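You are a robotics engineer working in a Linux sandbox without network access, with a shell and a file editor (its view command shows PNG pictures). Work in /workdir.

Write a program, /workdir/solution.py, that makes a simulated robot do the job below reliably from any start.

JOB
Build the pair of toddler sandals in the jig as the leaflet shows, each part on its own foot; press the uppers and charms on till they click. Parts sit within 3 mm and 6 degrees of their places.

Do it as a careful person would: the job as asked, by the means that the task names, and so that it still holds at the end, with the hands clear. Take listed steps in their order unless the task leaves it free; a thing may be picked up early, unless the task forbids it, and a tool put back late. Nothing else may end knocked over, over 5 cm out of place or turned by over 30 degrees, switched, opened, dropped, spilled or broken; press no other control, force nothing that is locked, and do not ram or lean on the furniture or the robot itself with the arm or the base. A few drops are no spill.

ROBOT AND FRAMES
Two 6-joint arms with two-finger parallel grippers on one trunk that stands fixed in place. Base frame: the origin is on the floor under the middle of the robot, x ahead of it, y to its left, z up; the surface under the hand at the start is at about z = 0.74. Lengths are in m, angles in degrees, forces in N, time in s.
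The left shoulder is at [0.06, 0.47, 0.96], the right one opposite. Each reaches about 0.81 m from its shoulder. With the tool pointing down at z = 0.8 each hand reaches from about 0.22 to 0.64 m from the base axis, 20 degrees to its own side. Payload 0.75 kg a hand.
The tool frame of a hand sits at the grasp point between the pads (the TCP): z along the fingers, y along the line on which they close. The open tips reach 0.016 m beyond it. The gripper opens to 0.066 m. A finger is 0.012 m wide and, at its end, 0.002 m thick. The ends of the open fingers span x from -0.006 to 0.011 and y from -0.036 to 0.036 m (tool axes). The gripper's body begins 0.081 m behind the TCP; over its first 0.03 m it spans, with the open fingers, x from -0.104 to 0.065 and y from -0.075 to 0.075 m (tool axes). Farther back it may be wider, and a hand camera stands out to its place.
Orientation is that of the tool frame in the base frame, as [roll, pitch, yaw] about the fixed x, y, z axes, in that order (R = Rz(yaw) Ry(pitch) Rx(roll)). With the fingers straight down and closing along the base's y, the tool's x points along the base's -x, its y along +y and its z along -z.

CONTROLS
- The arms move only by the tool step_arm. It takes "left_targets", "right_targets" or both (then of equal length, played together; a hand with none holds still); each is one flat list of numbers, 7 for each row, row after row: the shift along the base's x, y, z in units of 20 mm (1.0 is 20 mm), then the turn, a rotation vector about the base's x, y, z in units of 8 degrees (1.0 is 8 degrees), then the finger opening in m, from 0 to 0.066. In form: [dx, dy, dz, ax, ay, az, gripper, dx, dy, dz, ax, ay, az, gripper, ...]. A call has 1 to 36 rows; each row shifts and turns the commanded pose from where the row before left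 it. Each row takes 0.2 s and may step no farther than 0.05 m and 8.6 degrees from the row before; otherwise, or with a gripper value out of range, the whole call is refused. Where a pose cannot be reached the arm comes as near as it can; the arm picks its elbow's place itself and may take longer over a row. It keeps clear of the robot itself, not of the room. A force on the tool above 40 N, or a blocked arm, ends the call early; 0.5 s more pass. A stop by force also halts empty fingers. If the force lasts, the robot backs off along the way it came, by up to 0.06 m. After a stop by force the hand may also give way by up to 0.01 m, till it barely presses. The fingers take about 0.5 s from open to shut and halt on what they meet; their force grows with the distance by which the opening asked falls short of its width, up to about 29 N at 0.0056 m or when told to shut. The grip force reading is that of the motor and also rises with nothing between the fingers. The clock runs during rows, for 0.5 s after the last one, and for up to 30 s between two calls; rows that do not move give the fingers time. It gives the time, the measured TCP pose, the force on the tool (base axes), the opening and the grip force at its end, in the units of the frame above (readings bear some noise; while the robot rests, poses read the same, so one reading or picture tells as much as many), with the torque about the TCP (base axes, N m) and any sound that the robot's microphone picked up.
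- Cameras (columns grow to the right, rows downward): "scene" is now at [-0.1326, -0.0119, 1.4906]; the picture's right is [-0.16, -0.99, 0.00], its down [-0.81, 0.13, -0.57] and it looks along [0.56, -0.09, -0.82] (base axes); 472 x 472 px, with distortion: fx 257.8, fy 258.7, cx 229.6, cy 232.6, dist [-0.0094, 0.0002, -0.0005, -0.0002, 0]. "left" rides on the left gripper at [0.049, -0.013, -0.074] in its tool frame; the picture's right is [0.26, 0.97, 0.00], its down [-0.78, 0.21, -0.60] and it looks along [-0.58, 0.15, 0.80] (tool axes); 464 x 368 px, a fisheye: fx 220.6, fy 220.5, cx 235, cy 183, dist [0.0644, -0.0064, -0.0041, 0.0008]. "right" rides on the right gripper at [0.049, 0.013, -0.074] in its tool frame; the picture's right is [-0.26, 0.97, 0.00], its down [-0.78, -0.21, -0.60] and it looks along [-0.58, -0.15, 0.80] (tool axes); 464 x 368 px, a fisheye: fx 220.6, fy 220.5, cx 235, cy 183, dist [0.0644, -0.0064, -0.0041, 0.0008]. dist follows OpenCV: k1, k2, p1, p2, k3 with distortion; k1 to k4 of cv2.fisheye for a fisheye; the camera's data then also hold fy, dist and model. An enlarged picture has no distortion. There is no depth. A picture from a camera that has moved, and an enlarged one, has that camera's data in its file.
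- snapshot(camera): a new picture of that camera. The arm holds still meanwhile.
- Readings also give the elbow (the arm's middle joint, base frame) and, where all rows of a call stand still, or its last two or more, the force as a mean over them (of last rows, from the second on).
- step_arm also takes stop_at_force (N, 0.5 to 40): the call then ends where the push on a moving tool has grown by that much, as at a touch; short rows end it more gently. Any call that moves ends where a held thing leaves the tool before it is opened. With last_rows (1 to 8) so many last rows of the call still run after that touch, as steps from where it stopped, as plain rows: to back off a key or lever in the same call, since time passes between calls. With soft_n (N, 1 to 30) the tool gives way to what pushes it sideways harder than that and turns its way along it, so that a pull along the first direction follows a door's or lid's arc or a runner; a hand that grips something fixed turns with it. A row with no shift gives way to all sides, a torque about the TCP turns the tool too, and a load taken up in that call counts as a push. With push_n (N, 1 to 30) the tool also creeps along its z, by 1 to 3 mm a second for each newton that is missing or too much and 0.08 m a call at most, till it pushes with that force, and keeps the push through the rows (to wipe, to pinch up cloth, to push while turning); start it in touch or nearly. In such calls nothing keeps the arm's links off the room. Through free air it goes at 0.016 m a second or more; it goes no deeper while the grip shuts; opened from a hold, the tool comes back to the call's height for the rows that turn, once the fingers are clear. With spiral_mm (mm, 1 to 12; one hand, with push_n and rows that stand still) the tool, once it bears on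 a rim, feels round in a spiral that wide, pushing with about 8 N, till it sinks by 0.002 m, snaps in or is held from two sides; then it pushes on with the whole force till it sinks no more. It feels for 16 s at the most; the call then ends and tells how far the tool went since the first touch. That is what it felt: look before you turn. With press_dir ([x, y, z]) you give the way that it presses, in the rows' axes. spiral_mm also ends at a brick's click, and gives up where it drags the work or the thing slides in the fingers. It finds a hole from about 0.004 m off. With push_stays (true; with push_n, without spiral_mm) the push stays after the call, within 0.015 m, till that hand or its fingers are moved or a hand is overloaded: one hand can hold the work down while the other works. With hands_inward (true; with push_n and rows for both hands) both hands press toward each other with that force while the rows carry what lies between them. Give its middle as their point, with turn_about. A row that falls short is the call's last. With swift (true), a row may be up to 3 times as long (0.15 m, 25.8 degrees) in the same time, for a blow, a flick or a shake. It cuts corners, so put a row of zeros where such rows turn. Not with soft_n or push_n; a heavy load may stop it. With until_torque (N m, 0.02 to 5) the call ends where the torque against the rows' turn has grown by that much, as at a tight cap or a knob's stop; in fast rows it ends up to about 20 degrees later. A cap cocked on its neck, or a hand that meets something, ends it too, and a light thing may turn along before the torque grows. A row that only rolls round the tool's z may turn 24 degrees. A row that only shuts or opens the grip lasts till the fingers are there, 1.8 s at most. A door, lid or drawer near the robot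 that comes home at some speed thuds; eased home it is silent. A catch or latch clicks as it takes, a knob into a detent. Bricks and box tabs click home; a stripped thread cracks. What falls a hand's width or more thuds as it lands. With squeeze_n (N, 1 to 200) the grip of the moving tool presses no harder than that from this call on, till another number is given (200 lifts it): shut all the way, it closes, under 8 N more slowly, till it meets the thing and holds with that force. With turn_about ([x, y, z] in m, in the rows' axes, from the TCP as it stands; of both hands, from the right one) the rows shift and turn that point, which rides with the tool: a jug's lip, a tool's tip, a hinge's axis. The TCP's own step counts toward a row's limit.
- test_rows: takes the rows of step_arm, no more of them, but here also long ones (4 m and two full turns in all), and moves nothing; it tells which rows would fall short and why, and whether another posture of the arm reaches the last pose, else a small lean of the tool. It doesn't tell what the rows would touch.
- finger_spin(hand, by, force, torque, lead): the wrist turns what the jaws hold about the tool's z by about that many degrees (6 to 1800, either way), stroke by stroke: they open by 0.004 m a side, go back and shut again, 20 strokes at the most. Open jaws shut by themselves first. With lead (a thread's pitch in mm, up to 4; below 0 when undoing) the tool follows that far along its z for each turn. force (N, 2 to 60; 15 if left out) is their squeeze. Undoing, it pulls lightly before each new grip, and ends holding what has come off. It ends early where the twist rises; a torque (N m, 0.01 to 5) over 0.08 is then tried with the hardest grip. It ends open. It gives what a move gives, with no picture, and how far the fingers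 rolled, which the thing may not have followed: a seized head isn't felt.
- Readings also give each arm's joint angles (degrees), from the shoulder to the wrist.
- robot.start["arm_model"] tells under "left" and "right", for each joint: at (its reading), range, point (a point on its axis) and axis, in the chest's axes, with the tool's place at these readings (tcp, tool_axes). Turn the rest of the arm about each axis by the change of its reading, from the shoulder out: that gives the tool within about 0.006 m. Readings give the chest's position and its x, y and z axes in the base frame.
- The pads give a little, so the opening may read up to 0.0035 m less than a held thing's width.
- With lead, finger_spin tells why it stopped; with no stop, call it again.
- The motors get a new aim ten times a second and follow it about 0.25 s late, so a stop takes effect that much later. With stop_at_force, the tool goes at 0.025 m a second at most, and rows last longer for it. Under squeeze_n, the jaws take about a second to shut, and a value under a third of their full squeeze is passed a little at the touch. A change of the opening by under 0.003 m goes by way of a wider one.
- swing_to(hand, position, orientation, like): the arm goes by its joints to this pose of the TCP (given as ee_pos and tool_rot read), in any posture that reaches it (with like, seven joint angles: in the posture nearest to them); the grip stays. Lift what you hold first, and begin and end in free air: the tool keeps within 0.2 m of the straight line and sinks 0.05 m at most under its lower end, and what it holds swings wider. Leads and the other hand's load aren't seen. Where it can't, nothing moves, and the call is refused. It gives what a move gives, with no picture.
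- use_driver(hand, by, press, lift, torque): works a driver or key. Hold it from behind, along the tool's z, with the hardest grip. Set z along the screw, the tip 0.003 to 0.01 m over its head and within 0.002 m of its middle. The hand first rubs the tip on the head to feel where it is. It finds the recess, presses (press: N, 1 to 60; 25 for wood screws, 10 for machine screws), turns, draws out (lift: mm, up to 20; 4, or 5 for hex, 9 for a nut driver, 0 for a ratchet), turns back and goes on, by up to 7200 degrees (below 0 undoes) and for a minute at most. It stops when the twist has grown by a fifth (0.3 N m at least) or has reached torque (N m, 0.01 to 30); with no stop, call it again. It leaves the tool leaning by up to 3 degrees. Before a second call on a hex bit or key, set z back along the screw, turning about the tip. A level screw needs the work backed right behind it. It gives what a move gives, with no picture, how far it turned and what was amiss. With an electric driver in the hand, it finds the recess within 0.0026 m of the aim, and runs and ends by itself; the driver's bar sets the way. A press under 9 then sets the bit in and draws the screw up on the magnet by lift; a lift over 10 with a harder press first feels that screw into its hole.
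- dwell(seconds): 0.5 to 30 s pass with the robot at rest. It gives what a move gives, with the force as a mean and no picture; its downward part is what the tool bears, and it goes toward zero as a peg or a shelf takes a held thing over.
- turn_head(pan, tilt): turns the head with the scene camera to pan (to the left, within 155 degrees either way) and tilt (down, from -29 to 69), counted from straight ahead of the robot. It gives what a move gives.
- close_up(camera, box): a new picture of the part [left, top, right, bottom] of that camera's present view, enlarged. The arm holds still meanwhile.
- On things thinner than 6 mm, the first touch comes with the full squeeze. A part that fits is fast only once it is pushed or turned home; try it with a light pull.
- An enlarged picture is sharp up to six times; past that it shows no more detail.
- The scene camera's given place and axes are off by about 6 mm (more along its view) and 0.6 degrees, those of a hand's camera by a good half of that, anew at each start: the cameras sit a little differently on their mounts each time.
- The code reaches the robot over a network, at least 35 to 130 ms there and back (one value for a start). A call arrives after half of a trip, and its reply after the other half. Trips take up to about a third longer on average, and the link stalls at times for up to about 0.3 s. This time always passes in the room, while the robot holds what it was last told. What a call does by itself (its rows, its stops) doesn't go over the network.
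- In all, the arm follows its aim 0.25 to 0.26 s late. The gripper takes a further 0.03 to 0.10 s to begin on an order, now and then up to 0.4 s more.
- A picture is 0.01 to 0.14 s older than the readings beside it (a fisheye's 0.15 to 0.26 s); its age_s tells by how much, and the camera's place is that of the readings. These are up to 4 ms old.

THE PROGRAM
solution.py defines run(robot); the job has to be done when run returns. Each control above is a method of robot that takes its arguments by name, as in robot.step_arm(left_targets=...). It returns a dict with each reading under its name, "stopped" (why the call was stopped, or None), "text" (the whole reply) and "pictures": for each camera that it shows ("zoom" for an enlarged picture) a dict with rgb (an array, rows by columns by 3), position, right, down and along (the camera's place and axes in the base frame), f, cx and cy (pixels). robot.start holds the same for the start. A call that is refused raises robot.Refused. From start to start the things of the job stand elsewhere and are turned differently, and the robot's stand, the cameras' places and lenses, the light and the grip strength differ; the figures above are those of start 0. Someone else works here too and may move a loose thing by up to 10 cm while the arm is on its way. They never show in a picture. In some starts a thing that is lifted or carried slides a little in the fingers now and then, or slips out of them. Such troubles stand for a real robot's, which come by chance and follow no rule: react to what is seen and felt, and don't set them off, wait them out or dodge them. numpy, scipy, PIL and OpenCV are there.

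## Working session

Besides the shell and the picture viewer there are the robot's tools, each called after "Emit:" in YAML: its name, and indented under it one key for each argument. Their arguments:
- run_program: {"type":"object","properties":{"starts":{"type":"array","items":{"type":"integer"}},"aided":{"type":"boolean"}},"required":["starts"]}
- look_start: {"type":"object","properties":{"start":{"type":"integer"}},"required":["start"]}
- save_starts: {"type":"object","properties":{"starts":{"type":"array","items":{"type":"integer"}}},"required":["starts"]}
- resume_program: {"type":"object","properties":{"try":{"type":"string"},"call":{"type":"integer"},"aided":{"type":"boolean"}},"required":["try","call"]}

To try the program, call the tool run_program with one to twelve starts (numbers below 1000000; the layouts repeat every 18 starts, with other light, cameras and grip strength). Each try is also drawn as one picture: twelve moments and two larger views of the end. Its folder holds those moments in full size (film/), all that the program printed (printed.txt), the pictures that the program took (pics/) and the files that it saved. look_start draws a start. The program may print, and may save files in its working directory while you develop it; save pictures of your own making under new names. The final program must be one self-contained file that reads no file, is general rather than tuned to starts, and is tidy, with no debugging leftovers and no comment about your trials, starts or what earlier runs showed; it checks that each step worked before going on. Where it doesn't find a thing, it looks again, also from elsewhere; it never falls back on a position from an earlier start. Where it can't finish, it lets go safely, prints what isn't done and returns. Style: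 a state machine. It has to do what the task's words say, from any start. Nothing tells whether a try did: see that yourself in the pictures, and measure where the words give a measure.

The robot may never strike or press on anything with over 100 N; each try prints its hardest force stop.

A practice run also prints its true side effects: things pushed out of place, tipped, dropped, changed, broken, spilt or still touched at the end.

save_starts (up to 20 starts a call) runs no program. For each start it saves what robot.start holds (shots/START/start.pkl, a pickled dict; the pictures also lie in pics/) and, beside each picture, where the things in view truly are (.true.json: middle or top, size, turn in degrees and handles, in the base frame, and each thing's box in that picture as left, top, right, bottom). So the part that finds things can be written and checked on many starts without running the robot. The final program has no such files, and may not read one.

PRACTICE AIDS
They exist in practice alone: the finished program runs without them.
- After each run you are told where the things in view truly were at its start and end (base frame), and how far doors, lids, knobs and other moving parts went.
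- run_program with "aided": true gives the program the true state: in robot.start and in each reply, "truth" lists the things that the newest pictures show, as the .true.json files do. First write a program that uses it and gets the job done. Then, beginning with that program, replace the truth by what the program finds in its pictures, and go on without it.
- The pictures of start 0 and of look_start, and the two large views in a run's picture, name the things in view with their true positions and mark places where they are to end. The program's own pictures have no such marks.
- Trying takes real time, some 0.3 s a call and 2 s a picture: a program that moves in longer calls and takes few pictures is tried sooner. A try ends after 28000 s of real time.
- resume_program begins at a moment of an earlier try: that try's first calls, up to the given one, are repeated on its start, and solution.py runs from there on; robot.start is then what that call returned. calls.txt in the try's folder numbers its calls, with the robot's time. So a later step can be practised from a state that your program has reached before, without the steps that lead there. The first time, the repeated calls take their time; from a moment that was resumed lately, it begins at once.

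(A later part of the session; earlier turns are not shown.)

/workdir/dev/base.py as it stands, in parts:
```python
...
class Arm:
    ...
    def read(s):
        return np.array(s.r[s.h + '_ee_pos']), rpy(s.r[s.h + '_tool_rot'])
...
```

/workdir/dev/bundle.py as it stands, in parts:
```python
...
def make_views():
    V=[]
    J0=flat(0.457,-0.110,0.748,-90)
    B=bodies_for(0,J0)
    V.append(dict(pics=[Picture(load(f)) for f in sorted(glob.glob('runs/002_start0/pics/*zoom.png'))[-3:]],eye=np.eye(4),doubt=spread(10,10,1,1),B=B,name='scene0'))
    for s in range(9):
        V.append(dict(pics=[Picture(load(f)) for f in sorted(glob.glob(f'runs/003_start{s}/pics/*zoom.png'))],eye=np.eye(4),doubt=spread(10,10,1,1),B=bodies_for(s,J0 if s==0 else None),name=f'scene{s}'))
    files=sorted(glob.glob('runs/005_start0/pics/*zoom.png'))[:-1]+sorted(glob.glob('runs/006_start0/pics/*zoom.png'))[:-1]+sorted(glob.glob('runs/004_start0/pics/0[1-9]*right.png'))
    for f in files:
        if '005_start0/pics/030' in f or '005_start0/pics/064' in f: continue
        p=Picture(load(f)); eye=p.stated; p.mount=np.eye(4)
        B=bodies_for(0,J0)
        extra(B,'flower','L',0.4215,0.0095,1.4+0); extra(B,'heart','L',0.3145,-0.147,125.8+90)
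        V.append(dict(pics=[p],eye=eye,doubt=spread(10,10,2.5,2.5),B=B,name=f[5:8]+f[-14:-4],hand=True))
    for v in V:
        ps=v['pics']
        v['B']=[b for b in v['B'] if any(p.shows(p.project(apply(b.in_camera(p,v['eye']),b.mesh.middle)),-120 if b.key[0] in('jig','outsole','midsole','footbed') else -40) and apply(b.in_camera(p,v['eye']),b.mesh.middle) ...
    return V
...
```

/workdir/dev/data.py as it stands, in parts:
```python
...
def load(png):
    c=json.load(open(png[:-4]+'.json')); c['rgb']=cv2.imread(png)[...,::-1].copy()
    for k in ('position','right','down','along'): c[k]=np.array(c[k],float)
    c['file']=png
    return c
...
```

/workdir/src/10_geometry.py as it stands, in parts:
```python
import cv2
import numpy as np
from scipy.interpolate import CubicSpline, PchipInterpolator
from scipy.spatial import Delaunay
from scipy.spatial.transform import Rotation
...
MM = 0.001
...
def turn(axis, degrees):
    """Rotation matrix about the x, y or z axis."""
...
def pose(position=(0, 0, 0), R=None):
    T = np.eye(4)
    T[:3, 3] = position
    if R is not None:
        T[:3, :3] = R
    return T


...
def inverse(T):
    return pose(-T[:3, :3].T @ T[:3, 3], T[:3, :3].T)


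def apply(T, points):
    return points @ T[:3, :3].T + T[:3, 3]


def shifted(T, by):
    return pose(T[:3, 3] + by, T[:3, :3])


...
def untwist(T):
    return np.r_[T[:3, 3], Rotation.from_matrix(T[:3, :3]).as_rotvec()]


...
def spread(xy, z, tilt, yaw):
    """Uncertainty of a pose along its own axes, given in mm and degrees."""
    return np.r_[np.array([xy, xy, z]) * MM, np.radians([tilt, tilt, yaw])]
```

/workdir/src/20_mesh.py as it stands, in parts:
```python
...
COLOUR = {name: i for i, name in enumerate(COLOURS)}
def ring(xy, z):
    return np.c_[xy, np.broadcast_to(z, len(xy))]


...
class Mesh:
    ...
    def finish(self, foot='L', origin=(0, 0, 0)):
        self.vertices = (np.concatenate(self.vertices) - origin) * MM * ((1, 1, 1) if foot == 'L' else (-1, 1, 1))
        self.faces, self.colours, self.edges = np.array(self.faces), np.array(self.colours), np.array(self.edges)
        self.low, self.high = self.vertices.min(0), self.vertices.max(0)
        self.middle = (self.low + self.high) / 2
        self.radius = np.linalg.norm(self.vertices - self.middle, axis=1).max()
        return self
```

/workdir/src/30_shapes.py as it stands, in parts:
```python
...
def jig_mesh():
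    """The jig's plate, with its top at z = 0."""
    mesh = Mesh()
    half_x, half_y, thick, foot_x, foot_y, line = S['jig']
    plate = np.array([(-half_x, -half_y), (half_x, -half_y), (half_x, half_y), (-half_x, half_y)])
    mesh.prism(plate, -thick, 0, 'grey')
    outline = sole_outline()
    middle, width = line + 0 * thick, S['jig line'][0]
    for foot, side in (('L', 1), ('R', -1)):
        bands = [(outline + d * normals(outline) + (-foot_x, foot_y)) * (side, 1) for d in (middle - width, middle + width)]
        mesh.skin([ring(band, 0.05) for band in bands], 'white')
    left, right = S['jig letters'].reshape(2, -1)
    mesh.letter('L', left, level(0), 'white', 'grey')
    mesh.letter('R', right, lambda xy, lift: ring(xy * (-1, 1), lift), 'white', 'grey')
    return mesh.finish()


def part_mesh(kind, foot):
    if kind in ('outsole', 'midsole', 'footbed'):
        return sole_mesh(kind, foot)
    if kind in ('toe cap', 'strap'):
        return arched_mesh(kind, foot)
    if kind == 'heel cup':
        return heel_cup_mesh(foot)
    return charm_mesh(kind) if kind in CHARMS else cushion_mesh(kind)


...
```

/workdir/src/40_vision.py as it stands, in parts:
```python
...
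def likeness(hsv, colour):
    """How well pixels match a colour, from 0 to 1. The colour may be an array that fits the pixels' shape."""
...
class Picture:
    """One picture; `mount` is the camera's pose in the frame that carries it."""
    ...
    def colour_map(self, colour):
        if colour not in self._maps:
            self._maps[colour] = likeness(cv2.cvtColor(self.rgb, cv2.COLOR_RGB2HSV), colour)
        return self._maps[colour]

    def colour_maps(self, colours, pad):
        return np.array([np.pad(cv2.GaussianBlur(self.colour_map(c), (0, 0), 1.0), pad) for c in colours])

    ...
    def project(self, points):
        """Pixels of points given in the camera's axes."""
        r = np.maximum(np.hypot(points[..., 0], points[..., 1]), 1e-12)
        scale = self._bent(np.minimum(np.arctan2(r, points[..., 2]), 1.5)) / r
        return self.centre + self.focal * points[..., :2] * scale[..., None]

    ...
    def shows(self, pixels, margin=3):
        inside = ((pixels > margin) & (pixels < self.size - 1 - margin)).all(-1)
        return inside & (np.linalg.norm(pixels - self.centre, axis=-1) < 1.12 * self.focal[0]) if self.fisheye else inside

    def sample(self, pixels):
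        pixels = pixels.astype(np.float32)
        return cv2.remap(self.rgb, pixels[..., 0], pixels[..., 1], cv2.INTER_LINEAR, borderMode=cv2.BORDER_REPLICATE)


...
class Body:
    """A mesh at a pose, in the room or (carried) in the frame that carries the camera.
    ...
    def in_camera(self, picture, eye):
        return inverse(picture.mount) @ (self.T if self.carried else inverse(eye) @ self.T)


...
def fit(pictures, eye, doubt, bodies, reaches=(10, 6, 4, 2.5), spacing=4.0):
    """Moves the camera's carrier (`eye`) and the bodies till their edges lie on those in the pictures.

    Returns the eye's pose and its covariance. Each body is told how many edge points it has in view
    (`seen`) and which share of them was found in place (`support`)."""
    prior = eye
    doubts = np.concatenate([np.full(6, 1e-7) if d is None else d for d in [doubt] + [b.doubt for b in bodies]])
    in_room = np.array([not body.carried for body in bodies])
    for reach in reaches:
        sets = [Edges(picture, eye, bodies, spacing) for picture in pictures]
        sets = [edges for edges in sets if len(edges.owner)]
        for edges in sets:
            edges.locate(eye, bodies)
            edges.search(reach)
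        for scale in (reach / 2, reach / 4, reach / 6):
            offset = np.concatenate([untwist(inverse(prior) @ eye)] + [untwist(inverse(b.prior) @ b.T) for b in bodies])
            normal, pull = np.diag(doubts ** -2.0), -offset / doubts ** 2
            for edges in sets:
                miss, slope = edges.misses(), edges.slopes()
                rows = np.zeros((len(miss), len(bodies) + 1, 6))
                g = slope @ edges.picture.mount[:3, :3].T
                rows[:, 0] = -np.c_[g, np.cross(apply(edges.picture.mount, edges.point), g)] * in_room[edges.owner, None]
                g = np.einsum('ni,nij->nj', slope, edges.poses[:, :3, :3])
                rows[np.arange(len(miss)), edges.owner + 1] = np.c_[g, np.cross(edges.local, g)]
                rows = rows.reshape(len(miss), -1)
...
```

View /tmp/m1.png

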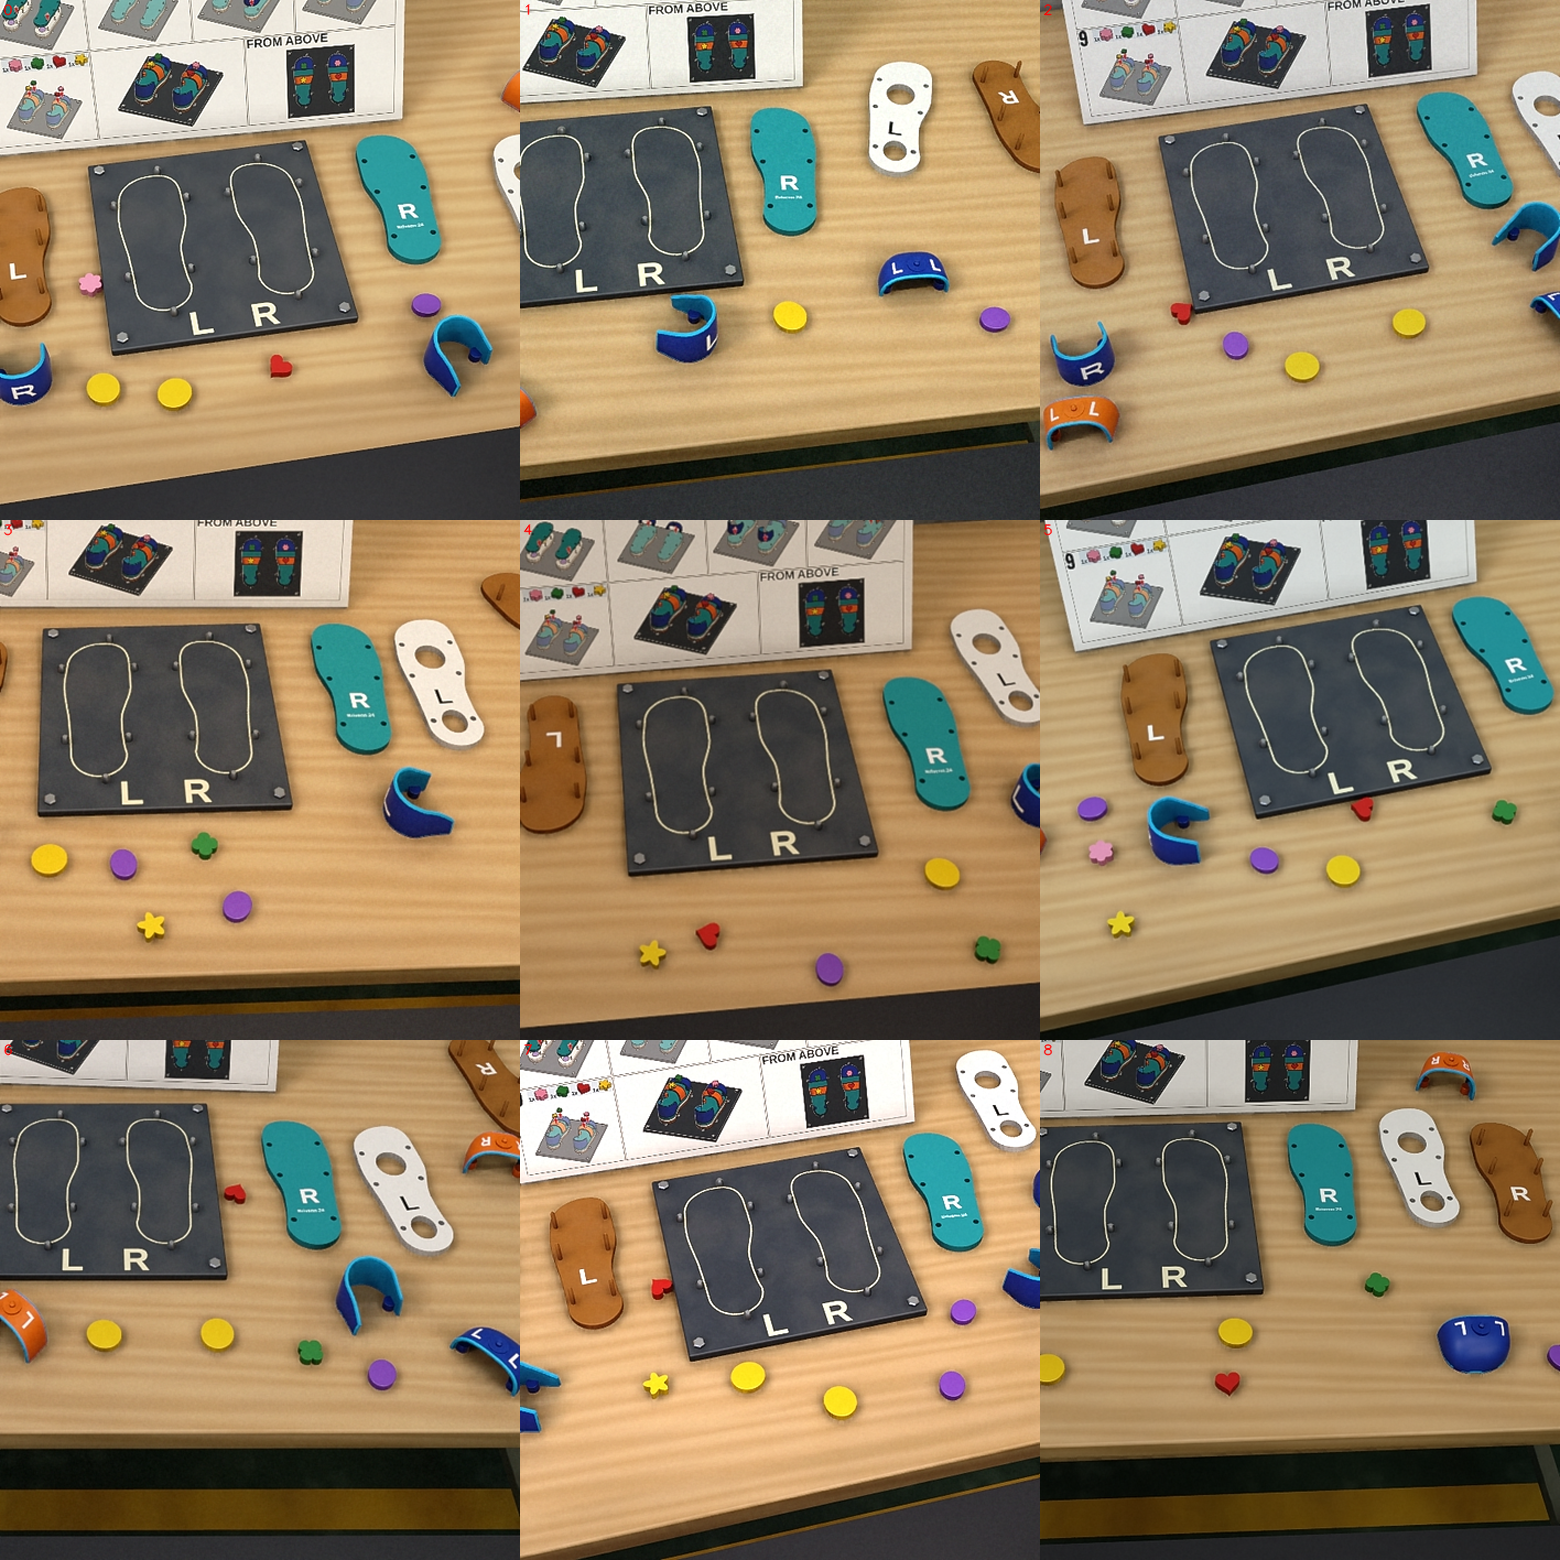

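```bash
cd /workdir && python3 - <<'EOF'
p='/workdir/src/20_mesh.py'; s=open(p).read()
s=s.replace("""        self.radius = np.linalg.norm(self.vertices - self.middle, axis=1).max()
        return self
""","""        self.radius = np.linalg.norm(self.vertices - self.middle, axis=1).max()
        return self

    @lru_cache(maxsize=None)
    def cloud(self, spacing):
        \"\"\"Points spread over the surface, and their colours.\"\"\"
        corners = self.vertices[self.faces]
        area = np.linalg.norm(np.cross(corners[:, 1] - corners[:, 0], corners[:, 2] - corners[:, 0]), axis=1) / 2
        chance = np.random.default_rng(0)
        face = chance.choice(len(area), int(6 * area.sum() / spacing ** 2), p=area / area.sum())
        points = np.einsum('nk,nkj->nj', chance.dirichlet((1, 1, 1), len(face)), corners[face])
        _, first = np.unique(np.round(points / spacing) @ (1, 1e3, 1e6), return_index=True)
        return points[first], self.colours[face[first]]
""")
open(p,'w').write(s)
p='/workdir/src/10_geometry.py'; s=open(p).read()
s=s.replace("import cv2\n","from functools import lru_cache\n\nimport cv2\n").replace("from scipy.spatial import Delaunay","from scipy.optimize import linear_sum_assignment\nfrom scipy.spatial import Delaunay")
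open(p,'w').write(s)
p='/workdir/src/30_shapes.py'; s=open(p).read()
s=s.replace("def part_mesh(kind, foot):\n","@lru_cache(maxsize=None)\ndef mesh_for(kind, foot):\n    return jig_mesh() if kind == 'jig' else part_mesh(kind, foot)\n\n\ndef part_mesh(kind, foot):\n")
s=s.replace('''    """The jig's plate, with its top at z = 0."""''','''    """The jig's plate with its printed outlines."""''')
s=s.replace("""lambda xy, lift: ring(xy * (-1, 1), lift), 'white', 'grey')
    return mesh.finish()""","""lambda xy, lift: ring(xy * (-1, 1), lift), 'white', 'grey')
    return mesh.finish(origin=(0, 0, -thick))""")
open(p,'w').write(s)
p='/workdir/src/40_vision.py'; s=open(p).read()
s=s.replace("""    prior = eye
    doubts = np.concatenate([np.full(6, 1e-7) if d is None else d for d in [doubt] + [b.doubt for b in bodies]])
""","""    prior = eye
    variances = [np.eye(6) * 1e-14 if d is None else np.diag(d ** 2) if d.ndim == 1 else d
                 for d in [doubt] + [b.doubt for b in bodies]]
    doubts = np.sqrt(np.concatenate([np.diag(v) for v in variances]))
    firmness = block_diag(*[np.linalg.inv(v) for v in variances])
""").replace("normal, pull = np.diag(doubts ** -2.0), -offset / doubts ** 2","normal, pull = firmness.copy(), -firmness @ offset")
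s=s.replace("""    def colour_maps(self""","""    def ground(self, eye, pixels, height):
        \"\"\"Where the rays of some pixels meet a level plane.\"\"\"
        camera = eye @ self.mount
        rays = self.rays(np.asarray(pixels, float)) @ camera[:3, :3].T
        return camera[:3, 3] + rays * (height - camera[2, 3]) / np.minimum(rays[..., 2:], -1e-3)

    def where(self, eye, points):
        return self.project(apply(inverse(eye @ self.mount), np.asarray(points, float)))

    def sharpness(self, eye, point):
        \"\"\"Pixels to the metre at a point.\"\"\"
        return self.focal[0] / np.linalg.norm((eye @ self.mount)[:3, 3] - point)

    def colour_maps(self""")
open(p,'w').write(s)
p='/workdir/src/10_geometry.py'; s=open(p).read()
s=s.replace("from scipy.optimize","from scipy.linalg import block_diag\nfrom scipy.optimize")
open(p,'w').write(s)
EOF
sed -i 's/flat(0.457,-0.110,0.748,-90)/flat(0.457,-0.110,0.74,-90)/' dev/bundle.py
cat > src/45_find.py <<'EOF'


# ---------------------------------------------------------------- finding things

TABLE = 0.74
# the colour of each kind of thing, and the turn after which it looks the same again
KINDS = {'jig': ('grey', 360), 'toe cap': ('navy', 360), 'heel cup': ('navy', 360), 'strap': ('orange', 360),
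         'footbed': ('teal', 360), 'outsole': ('brown', 360), 'midsole': ('white', 360),
         'ball cushion': ('yellow', 180), 'heel cushion': ('purple', 180),
         'clover': ('green', 90), 'star': ('yellow', 72), 'flower': ('pink', 60), 'heart': ('red', 360)}
SOLES, CUSHIONS = ('outsole', 'midsole', 'footbed'), ('ball cushion', 'heel cushion')
UPPERS = ('toe cap', 'heel cup', 'strap')


def feet_of(kind):
    return 'LR' if kind in SOLES + UPPERS else 'L'


def stencil(picture, eye, mesh, T, shrink):
    """The mesh's colours as a shrunk picture would show them (-1: uncovered), and the patch's top left pixel."""
    points, colours = mesh.cloud(mesh.radius / 45)
    points = apply(inverse(eye @ picture.mount) @ T, points)
    order = np.argsort(-np.einsum('ij,ij->i', points, points))
    pixels = np.round((picture.project(points[order]) + 0.5) / shrink - 0.5).astype(int)
    corner = pixels.min(0) - 4
    x, y = (pixels - corner).T
    patch = np.full((y.max() + 5, x.max() + 5), -1, np.int8)
    patch[y, x] = colours[order]
    return patch, corner


def outline_mask(picture, eye, bodies, grow):
    """The pixels that some bodies cover, grown by a few."""
    mask = np.zeros(picture.size[::-1], np.uint8)
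    for body in bodies:
        points = apply(body.in_camera(picture, eye), body.mesh.vertices)
        pixels = np.round(picture.project(points)).astype(np.int32)
        for face in body.mesh.faces[picture.shows(pixels, -300)[body.mesh.faces].all(1) & (points[body.mesh.faces, 2] > 0.005).all(1)]:
            cv2.fillConvexPoly(mask, pixels[face], 1)
    return cv2.dilate(mask, np.ones((2 * grow + 1,) * 2, np.uint8)) > 0


def lying(mesh, xy, R, floor=TABLE):
    """The pose of a mesh that rests on a level floor, turned by R, with its middle above xy."""
    middle = R @ mesh.middle
    return pose((xy[0] - middle[0], xy[1] - middle[1], floor - (mesh.vertices @ R[2]).min()), R)


def rough_matches(picture, eye, kind, mesh, poses, span):
    """Slides each pose of a mesh by up to `span` to where its colours match best; gives (score, pose), best first."""
    spot = apply(poses[0], mesh.middle)
    sharpness = picture.sharpness(eye, spot)
    shrink = max(1.0, sharpness * mesh.radius / 32)
    reach = int(sharpness * span / shrink) + 1
    pad = 200
    maps = {c: np.pad(cv2.resize(picture.colour_map(c), None, fx=1 / shrink, fy=1 / shrink, interpolation=cv2.INTER_AREA), pad)
            for c in np.unique(mesh.colours) if c}
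    main = COLOUR[KINDS[kind][0]]
    found = []
    for T in poses:
        patch, corner = stencil(picture, eye, mesh, T, shrink)
        low, high = corner + pad - reach, corner + pad + reach + patch.shape[::-1]
        if (low < 0).any() or (high > maps[main].shape[::-1]).any():
            continue
        covered = cv2.morphologyEx((patch >= 0).astype(np.uint8), cv2.MORPH_CLOSE, np.ones((2, 2), np.uint8))
        rim = cv2.dilate(covered, np.ones((7, 7), np.uint8)) > covered
        score = sum(cv2.matchTemplate(image[low[1]:high[1], low[0]:high[0]],
                                      (patch == c).astype(np.float32) - (c == main) * 1.5 * rim.astype(np.float32), cv2.TM_CCORR)
                    for c, image in maps.items()) / (patch > 0).sum()
        _, best, _, at = cv2.minMaxLoc(score)
        middle = apply(T, mesh.middle)
        moved = picture.ground(eye, picture.where(eye, middle) + (np.array(at) - reach) * shrink, middle[2])
        found.append((best, shifted(T, moved - middle)))
    return sorted(found, key=lambda match: -match[0])


def identify(picture, eye, kind, foot, xy, span, others=(), floor=TABLE, lies=(np.eye(3),)):
    """The body of this kind and foot that best fits the picture near xy; its `score` tells how well."""
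    mesh, period = mesh_for(kind, foot), KINDS[kind][1]
    poses = [lying(mesh, xy, turn('z', yaw) @ lie, floor) for lie in lies for yaw in np.arange(0, period, 12)]
    tried = []
    for rough, T in rough_matches(picture, eye, kind, mesh, poses, span):
        if len(tried) == (4 if kind in UPPERS + ('jig',) else 2) or rough < max([0.2] + [0.7 * b.rough for b in tried]):
            break
        if all(np.degrees(np.linalg.norm(untwist(inverse(b.T) @ T)[3:])) > 25 for b in tried):
            body = Body(mesh, T, flat_doubt(T, 4, 10))
            step = max(1.0, picture.sharpness(eye, T[:3, 3]) * MM)
            fit([picture], eye, None, [body, *others], (6 * step, 4 * step, 3, 2.5), spacing=3 if mesh.radius < 0.05 else 5)
            body.kind, body.foot, body.rough, body.score = kind, foot, rough, body.support + 0.3 * rough
            tried.append(body)
    return max(tried, key=lambda b: b.score, default=None)


def flat_doubt(T, xy, yaw, z=0.02, tilt=0.02):
    """Covariance of a pose that can slide and turn on a level surface."""
    R = block_diag(T[:3, :3].T, T[:3, :3].T)
    return R @ np.diag(spread(xy, z, tilt, yaw) ** 2) @ R.T


def blobs(mask, least):
    """The innermost pixel of each patch of a mask that has at least so many pixels, largest first."""
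    count, labels, stats, _ = cv2.connectedComponentsWithStats(mask.astype(np.uint8))
    depth = cv2.GaussianBlur(mask.astype(np.float32), (0, 0), 6)
    order = [k for k in np.argsort(-stats[:, 4]) if k and stats[k, 4] >= least]
    return [np.unravel_index((depth * (labels == k)).argmax(), mask.shape)[::-1] for k in order]


def largest(mask):
    contours, _ = cv2.findContours(mask.astype(np.uint8), cv2.RETR_EXTERNAL, cv2.CHAIN_APPROX_NONE)
    return max(contours, key=cv2.contourArea)[:, 0] if contours else None


def find_furniture(picture, eye):
    """The corners of the table's top, and the two lower corners of the leaflet (None where it isn't seen)."""
    cell = 0.004
    grid = np.stack([*np.meshgrid(np.arange(0.05, 1.15, cell), np.arange(-1.0, 1.0, cell), indexing='ij')], -1)
    pixels = picture.where(eye, np.dstack([grid, np.full(grid.shape[:2], TABLE)]))
    hsv = cv2.cvtColor(picture.sample(pixels), cv2.COLOR_RGB2HSV)
    wood = (likeness(hsv, COLOUR['wood']) > 0.4) & picture.shows(pixels)
    top = largest(cv2.morphologyEx(wood.astype(np.uint8), cv2.MORPH_OPEN, np.ones((3, 3), np.uint8)))
    if top is None:
        return None, None
    corners = cv2.boxPoints(cv2.minAreaRect(top))
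    inside = cv2.fillConvexPoly(np.zeros(wood.shape, np.uint8), np.round(corners).astype(np.int32), 1) > 0
    paper = largest(cv2.morphologyEx(((hsv[..., 1] < 0.2) & (hsv[..., 2] > 0.45) & inside).astype(np.uint8), cv2.MORPH_CLOSE, np.ones((2, 2), np.uint8)))
    table = grid[0, 0] + corners[:, ::-1].astype(float) * cell
    if paper is None:
        return table, None
    sheet = cv2.fillPoly(np.zeros(wood.shape, np.uint8), [paper], 1)
    sheet = cv2.morphologyEx(cv2.morphologyEx(sheet, cv2.MORPH_CLOSE, np.ones((1, 25), np.uint8)), cv2.MORPH_OPEN, np.ones((3, 45), np.uint8))
    points = grid[sheet > 0]
    if not len(points):
        return table, None
    return table, np.array([points[(points @ (-2, side)).argmax()] for side in (1, -1)])
EOF
cat > /tmp/t.py <<'EOF'
exec(open('/workdir/dev/lib.py').read())
ims=[]
for s in range(9):
    f=sorted(glob.glob(f'runs/003_start{s}/pics/*scene.png'))[-1]
    p=Picture(load(f)); eye=np.eye(4)
    table,leaf=find_furniture(p,eye); print(s,table.ravel(),leaf.ravel(),np.linalg.norm(leaf[0]-leaf[1]),p.gain)
    im=p.raw.copy()
    cv2.polylines(im,[p.where(eye,ring(table,TABLE)).astype(np.int32)],True,(255,0,0)); cv2.polylines(im,[p.where(eye,ring(leaf,TABLE)).astype(np.int32)],True,(255,0,255))
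    ims.append(im[60:360])
sheet(ims,'/tmp/m1.png',3,600)
EOF
python3 /tmp/t.py
```

```text
0 [ 0.2  -0.7   0.2   0.48  0.8   0.48  0.8  -0.7 ] [ 0.61  0.09  0.6  -0.32] 0.40807842383541953 [0.86 0.83 0.79]
1 [ 0.25 -0.61  0.24  0.61  0.87  0.62  0.88 -0.6 ] [ 0.68  0.21  0.67 -0.2 ] 0.4160192303247535 [0.88 0.85 0.82]
2 [ 0.24 -0.74  0.23  0.44  0.84  0.44  0.85 -0.74] [ 0.66  0.02  0.65 -0.38] 0.40407920015759324 [0.94 0.89 0.81]
3 [ 0.87 -0.68  0.24 -0.67  0.24  0.55  0.87  0.55] [ 0.68  0.16  0.67 -0.27] 0.4241697773297861 [0.89 0.93 0.94]
4 [ 0.78 -0.71  0.19 -0.7   0.22  0.48  0.81  0.47] [ 0.59  0.1   0.59 -0.3 ] 0.40001999950002537 [1.03 1.09 1.13]
5 [ 0.86 -0.82  0.23 -0.81  0.24  0.4   0.86  0.4 ] [ 0.66  0.03  0.65 -0.38] 0.4080196073719991 [1.02 0.98 0.91]
6 [ 0.91 -0.62  0.29 -0.62  0.29  0.6   0.92  0.6 ] [ 0.73  0.22  0.72 -0.19] 0.41217472023402923 [1.05 1.07 1.04]
7 [ 0.23 -0.76  0.23  0.43  0.83  0.43  0.83 -0.76] [ 0.64  0.08  0.64 -0.34] 0.41600000000000037 [0.82 0.85 0.81]
8 [ 0.29 -0.61  0.27  0.59  0.89  0.6   0.9  -0.6 ] [ 0.69  0.18  0.69 -0.23] 0.41201941701817923 [1.1  1.11 1.08]
```

View /tmp/m1.png

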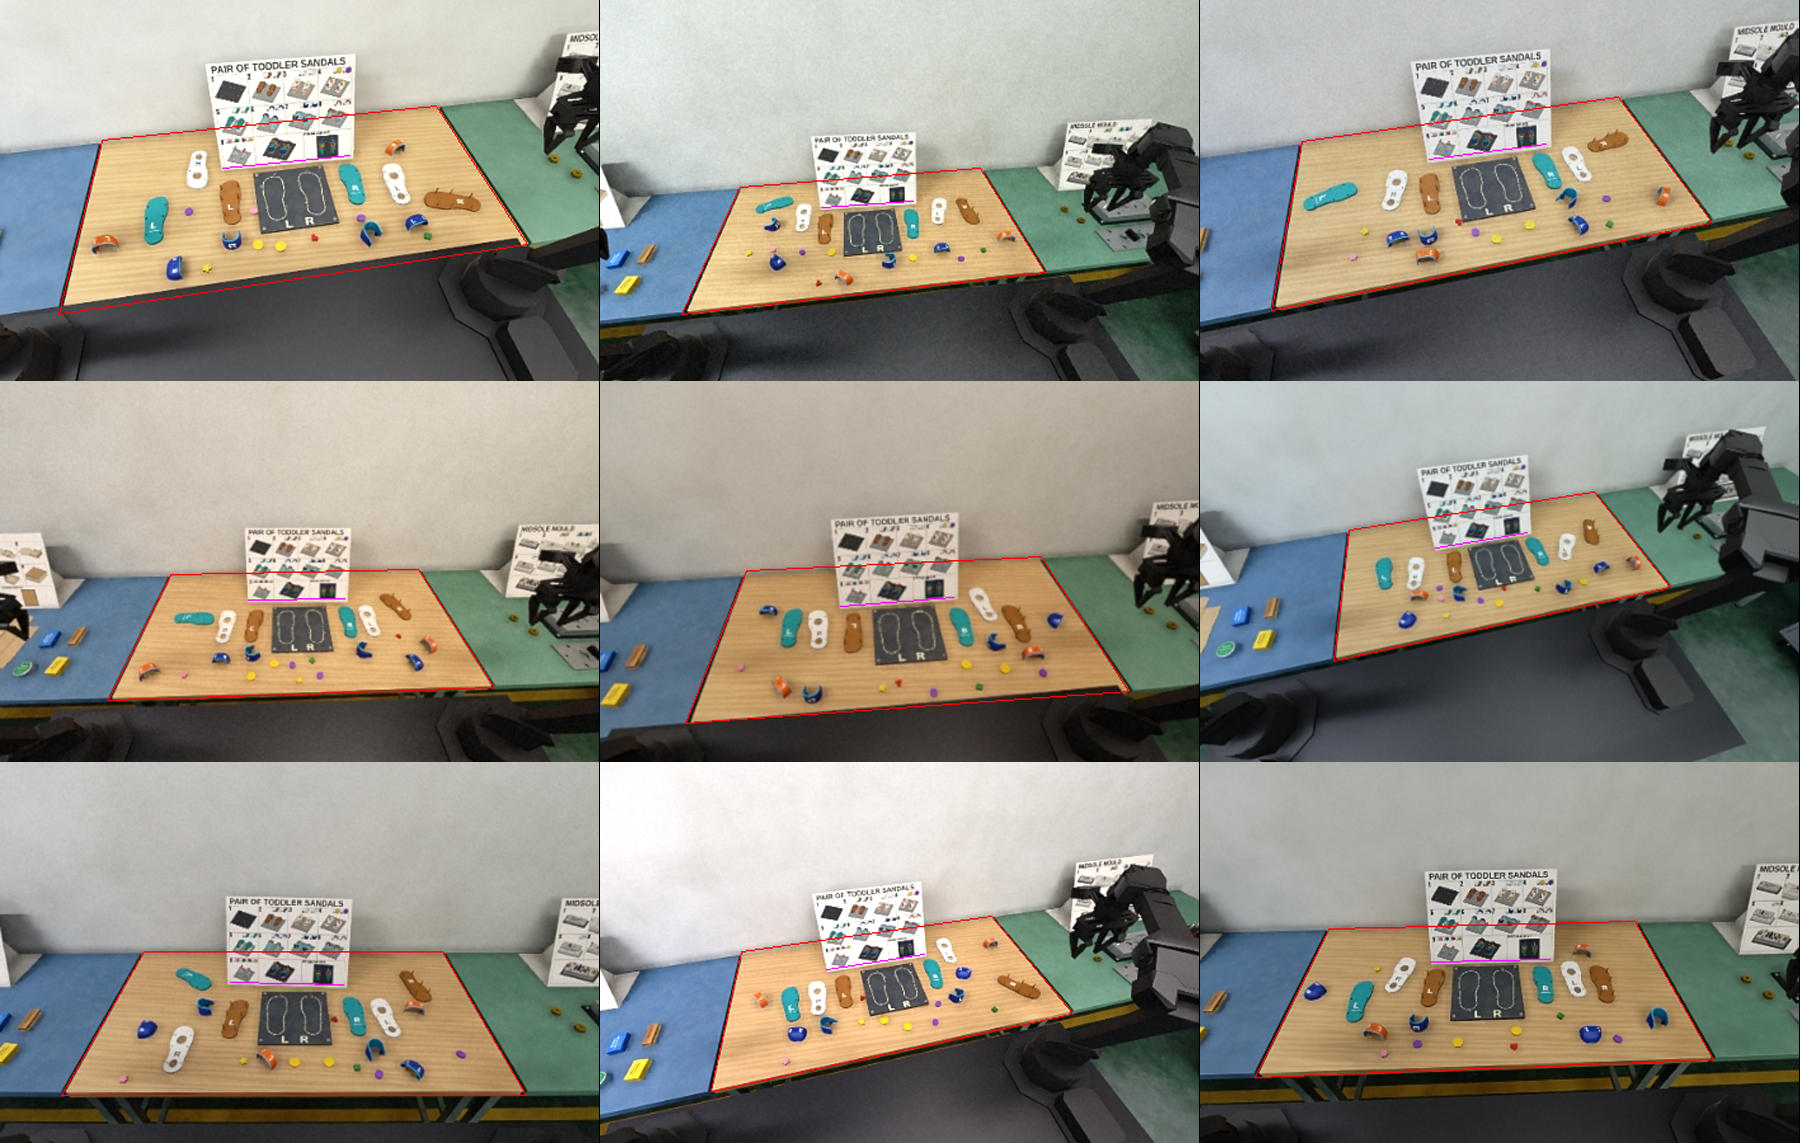

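```bash
cd /workdir; ls; ls src dev; wc -l src/* dev/*; cat src/10_geometry.py src/20_mesh.py
```

```text
dev
pics
runs
shots
solution.py
src
start0
dev:
base.py
bundle.py
data.py
exp1.py
exp2.py
exp3.py
exp4.py
fingerfit.py
lib.py
mk.py
mont.py
runbundle.py
survey.py

src:
10_geometry.py
20_mesh.py
30_shapes.py
40_vision.py
45_find.py
50_kinematics.py
params.json
   73 src/10_geometry.py
  109 src/20_mesh.py
  177 src/30_shapes.py
  299 src/40_vision.py
  134 src/45_find.py
   50 src/50_kinematics.py
    0 src/params.json
  137 dev/base.py
   87 dev/bundle.py
   12 dev/data.py
   36 dev/exp1.py
   23 dev/exp2.py
   46 dev/exp3.py
   44 dev/exp4.py
   19 dev/fingerfit.py
   42 dev/lib.py
    9 dev/mk.py
   14 dev/mont.py
   29 dev/runbundle.py
   19 dev/survey.py
 1359 total
from functools import lru_cache

import cv2
import numpy as np
from scipy.interpolate import CubicSpline, PchipInterpolator
from scipy.linalg import block_diag
from scipy.optimize import linear_sum_assignment
from scipy.spatial import Delaunay
from scipy.spatial.transform import Rotation

# ---------------------------------------------------------------- poses

MM = 0.001
UP = np.array([0.0, 0.0, 1.0])


def turn(axis, degrees):
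    """Rotation matrix about the x, y or z axis."""
    c, s = np.cos(np.radians(degrees)), np.sin(np.radians(degrees))
    i, j = {'x': (1, 2), 'y': (2, 0), 'z': (0, 1)}[axis]
    R = np.eye(3)
    R[i, i], R[i, j], R[j, i], R[j, j] = c, -s, s, c
    return R


def pose(position=(0, 0, 0), R=None):
    T = np.eye(4)
    T[:3, 3] = position
    if R is not None:
        T[:3, :3] = R
    return T


def flat(x, y, z, yaw):
    return pose((x, y, z), turn('z', yaw))


def inverse(T):
    return pose(-T[:3, :3].T @ T[:3, 3], T[:3, :3].T)


def apply(T, points):
    return points @ T[:3, :3].T + T[:3, 3]


def shifted(T, by):
    return pose(T[:3, 3] + by, T[:3, :3])


def twist(d):
    """Pose from a shift (m) and a rotation vector (rad)."""
    return pose(d[:3], cv2.Rodrigues(np.array(d[3:], float))[0])


def untwist(T):
    return np.r_[T[:3, 3], Rotation.from_matrix(T[:3, :3]).as_rotvec()]


def yaw_of(T):
    return np.degrees(np.arctan2(T[1, 0] - T[0, 1], T[0, 0] + T[1, 1]))


def tilt_of(T):
    return np.degrees(np.arccos(np.clip(T[2, 2], -1, 1)))


def wrap(angle, period=360.0):
    return (angle + period / 2) % period - period / 2


def spread(xy, z, tilt, yaw):
    """Uncertainty of a pose along its own axes, given in mm and degrees."""
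    return np.r_[np.array([xy, xy, z]) * MM, np.radians([tilt, tilt, yaw])]


# ---------------------------------------------------------------- meshes

COLOURS = ('any', 'black', 'grey', 'white', 'brown', 'teal', 'cyan', 'navy', 'orange', 'yellow', 'purple',
           'pink', 'green', 'red', 'wood')
COLOUR = {name: i for i, name in enumerate(COLOURS)}


def ring(xy, z):
    return np.c_[xy, np.broadcast_to(z, len(xy))]


def oval(centre, a, b=None, n=16):
    t = np.linspace(0, 2 * np.pi, n, endpoint=False)
    return np.asarray(centre) + np.c_[a * np.cos(t), (b or a) * np.sin(t)]


def normals(loop):
    """Outward normals of a loop that runs counter-clockwise."""
    t = np.roll(loop, -1, 0) - np.roll(loop, 1, 0)
    return t[:, ::-1] * (1, -1) / np.linalg.norm(t, axis=1, keepdims=True)


def subdivide(loop, n):
    step = (np.roll(loop, -1, 0) - loop)[:, None] * (np.arange(n) / n)[:, None]
    return (loop[:, None] + step).reshape(-1, loop.shape[1])


class Mesh:
    """Coloured triangles, built in mm. Each edge keeps the far corners of its two faces (-1: always drawn)."""

    def __init__(self):
        self.vertices, self.faces, self.colours, self.edges = [], [], [], []

    def _add(self, points):
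        first = sum(len(v) for v in self.vertices)
        self.vertices.append(np.asarray(points, float))
        return first + np.arange(len(points))

    def skin(self, rings, colours, closed=True):
        """A surface through rings of points, with one colour for each band."""
        rings = np.asarray(rings, float)
        index = self._add(rings.reshape(-1, 3)).reshape(rings.shape[:2])
        if closed:
            index = np.c_[index, index[:, 0]]
        bands, n = index.shape[0] - 1, index.shape[1] - 1
        colours = [colours] * bands if isinstance(colours, str) else colours
        for i in range(bands + 1):
            drawn = i in (0, bands) or colours[i] != colours[i - 1]
            for j in range(n):
                far = (-1, -1) if drawn else (index[i - 1, j], index[i + 1, j + 1])
                self.edges.append((index[i, j], index[i, j + 1], *far))
        for i in range(bands):
            for j in range(n):
                a, b, c, d = index[i, j], index[i, j + 1], index[i + 1, j + 1], index[i + 1, j]
                self.faces += [(a, b, c), (a, c, d)]
                self.colours += [COLOUR[colours[i]]] * 2
                self.edges.append((a, c, b, d))
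                self.edges.append((a, d, c, index[i, (j - 1) % n]) if closed or j else (a, d, -1, -1))
            if not closed:
                self.edges.append((index[i, n], index[i + 1, n], -1, -1))

    def sheet(self, loop, place, colour, drawn=False):
        """A filled polygon, put at a height or mapped onto a surface by a function."""
        index = self._add(place(loop) if callable(place) else ring(loop, place))
        contour = loop.astype(np.float32)
        for triangle in Delaunay(loop, qhull_options='QJ').simplices:
            if cv2.pointPolygonTest(contour, tuple(loop[triangle].mean(0)), True) > 1e-3:
                self.faces.append(tuple(index[triangle]))
                self.colours.append(COLOUR[colour])
        if drawn:
            self.edges += [(a, b, -1, -1) for a, b in zip(index, np.roll(index, -1))]

    def prism(self, loop, low, high, colour, side=None):
        self.skin([ring(loop, low), ring(loop, high)], side or colour)
        self.sheet(loop, high, colour)

    def post(self, centre, profile, colour, n=10):
        """A round post with a profile of (radius, height) pairs."""
        self.skin([ring(oval(centre, r, n=n), z) for r, z in profile], colour)
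        self.sheet(oval(centre, profile[-1][0], n=n), profile[-1][1], colour)

    def letter(self, foot, layout, place, colour, ground):
        """Prints L or R so that it reads rightly once the mesh of a right foot is mirrored."""
        x, y, height, width, slant = layout
        stretch = np.array([(width if foot == 'L' else -width, 0), (slant, height)])
        for k, name in enumerate(['glyph L'] if foot == 'L' else ['glyph R', 'glyph R eye']):
            points = subdivide(S[name].reshape(-1, 2) / 20, 2 if foot == 'R' else 3) @ stretch + (x, y)
            self.sheet(points, lambda xy: place(xy, 0.06 * (k + 1)), ground if k else colour, drawn=True)

    def finish(self, foot='L', origin=(0, 0, 0)):
        self.vertices = (np.concatenate(self.vertices) - origin) * MM * ((1, 1, 1) if foot == 'L' else (-1, 1, 1))
        self.faces, self.colours, self.edges = np.array(self.faces), np.array(self.colours), np.array(self.edges)
        self.low, self.high = self.vertices.min(0), self.vertices.max(0)
        self.middle = (self.low + self.high) / 2
        self.radius = np.linalg.norm(self.vertices - self.middle, axis=1).max()
        return self

    @lru_cache(maxsize=None)
    def cloud(self, spacing):
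        """Points spread over the surface, and their colours."""
        corners = self.vertices[self.faces]
        area = np.linalg.norm(np.cross(corners[:, 1] - corners[:, 0], corners[:, 2] - corners[:, 0]), axis=1) / 2
        chance = np.random.default_rng(0)
        face = chance.choice(len(area), int(6 * area.sum() / spacing ** 2), p=area / area.sum())
        points = np.einsum('nk,nkj->nj', chance.dirichlet((1, 1, 1), len(face)), corners[face])
        _, first = np.unique(np.round(points / spacing) @ (1, 1e3, 1e6), return_index=True)
        return points[first], self.colours[face[first]]
```

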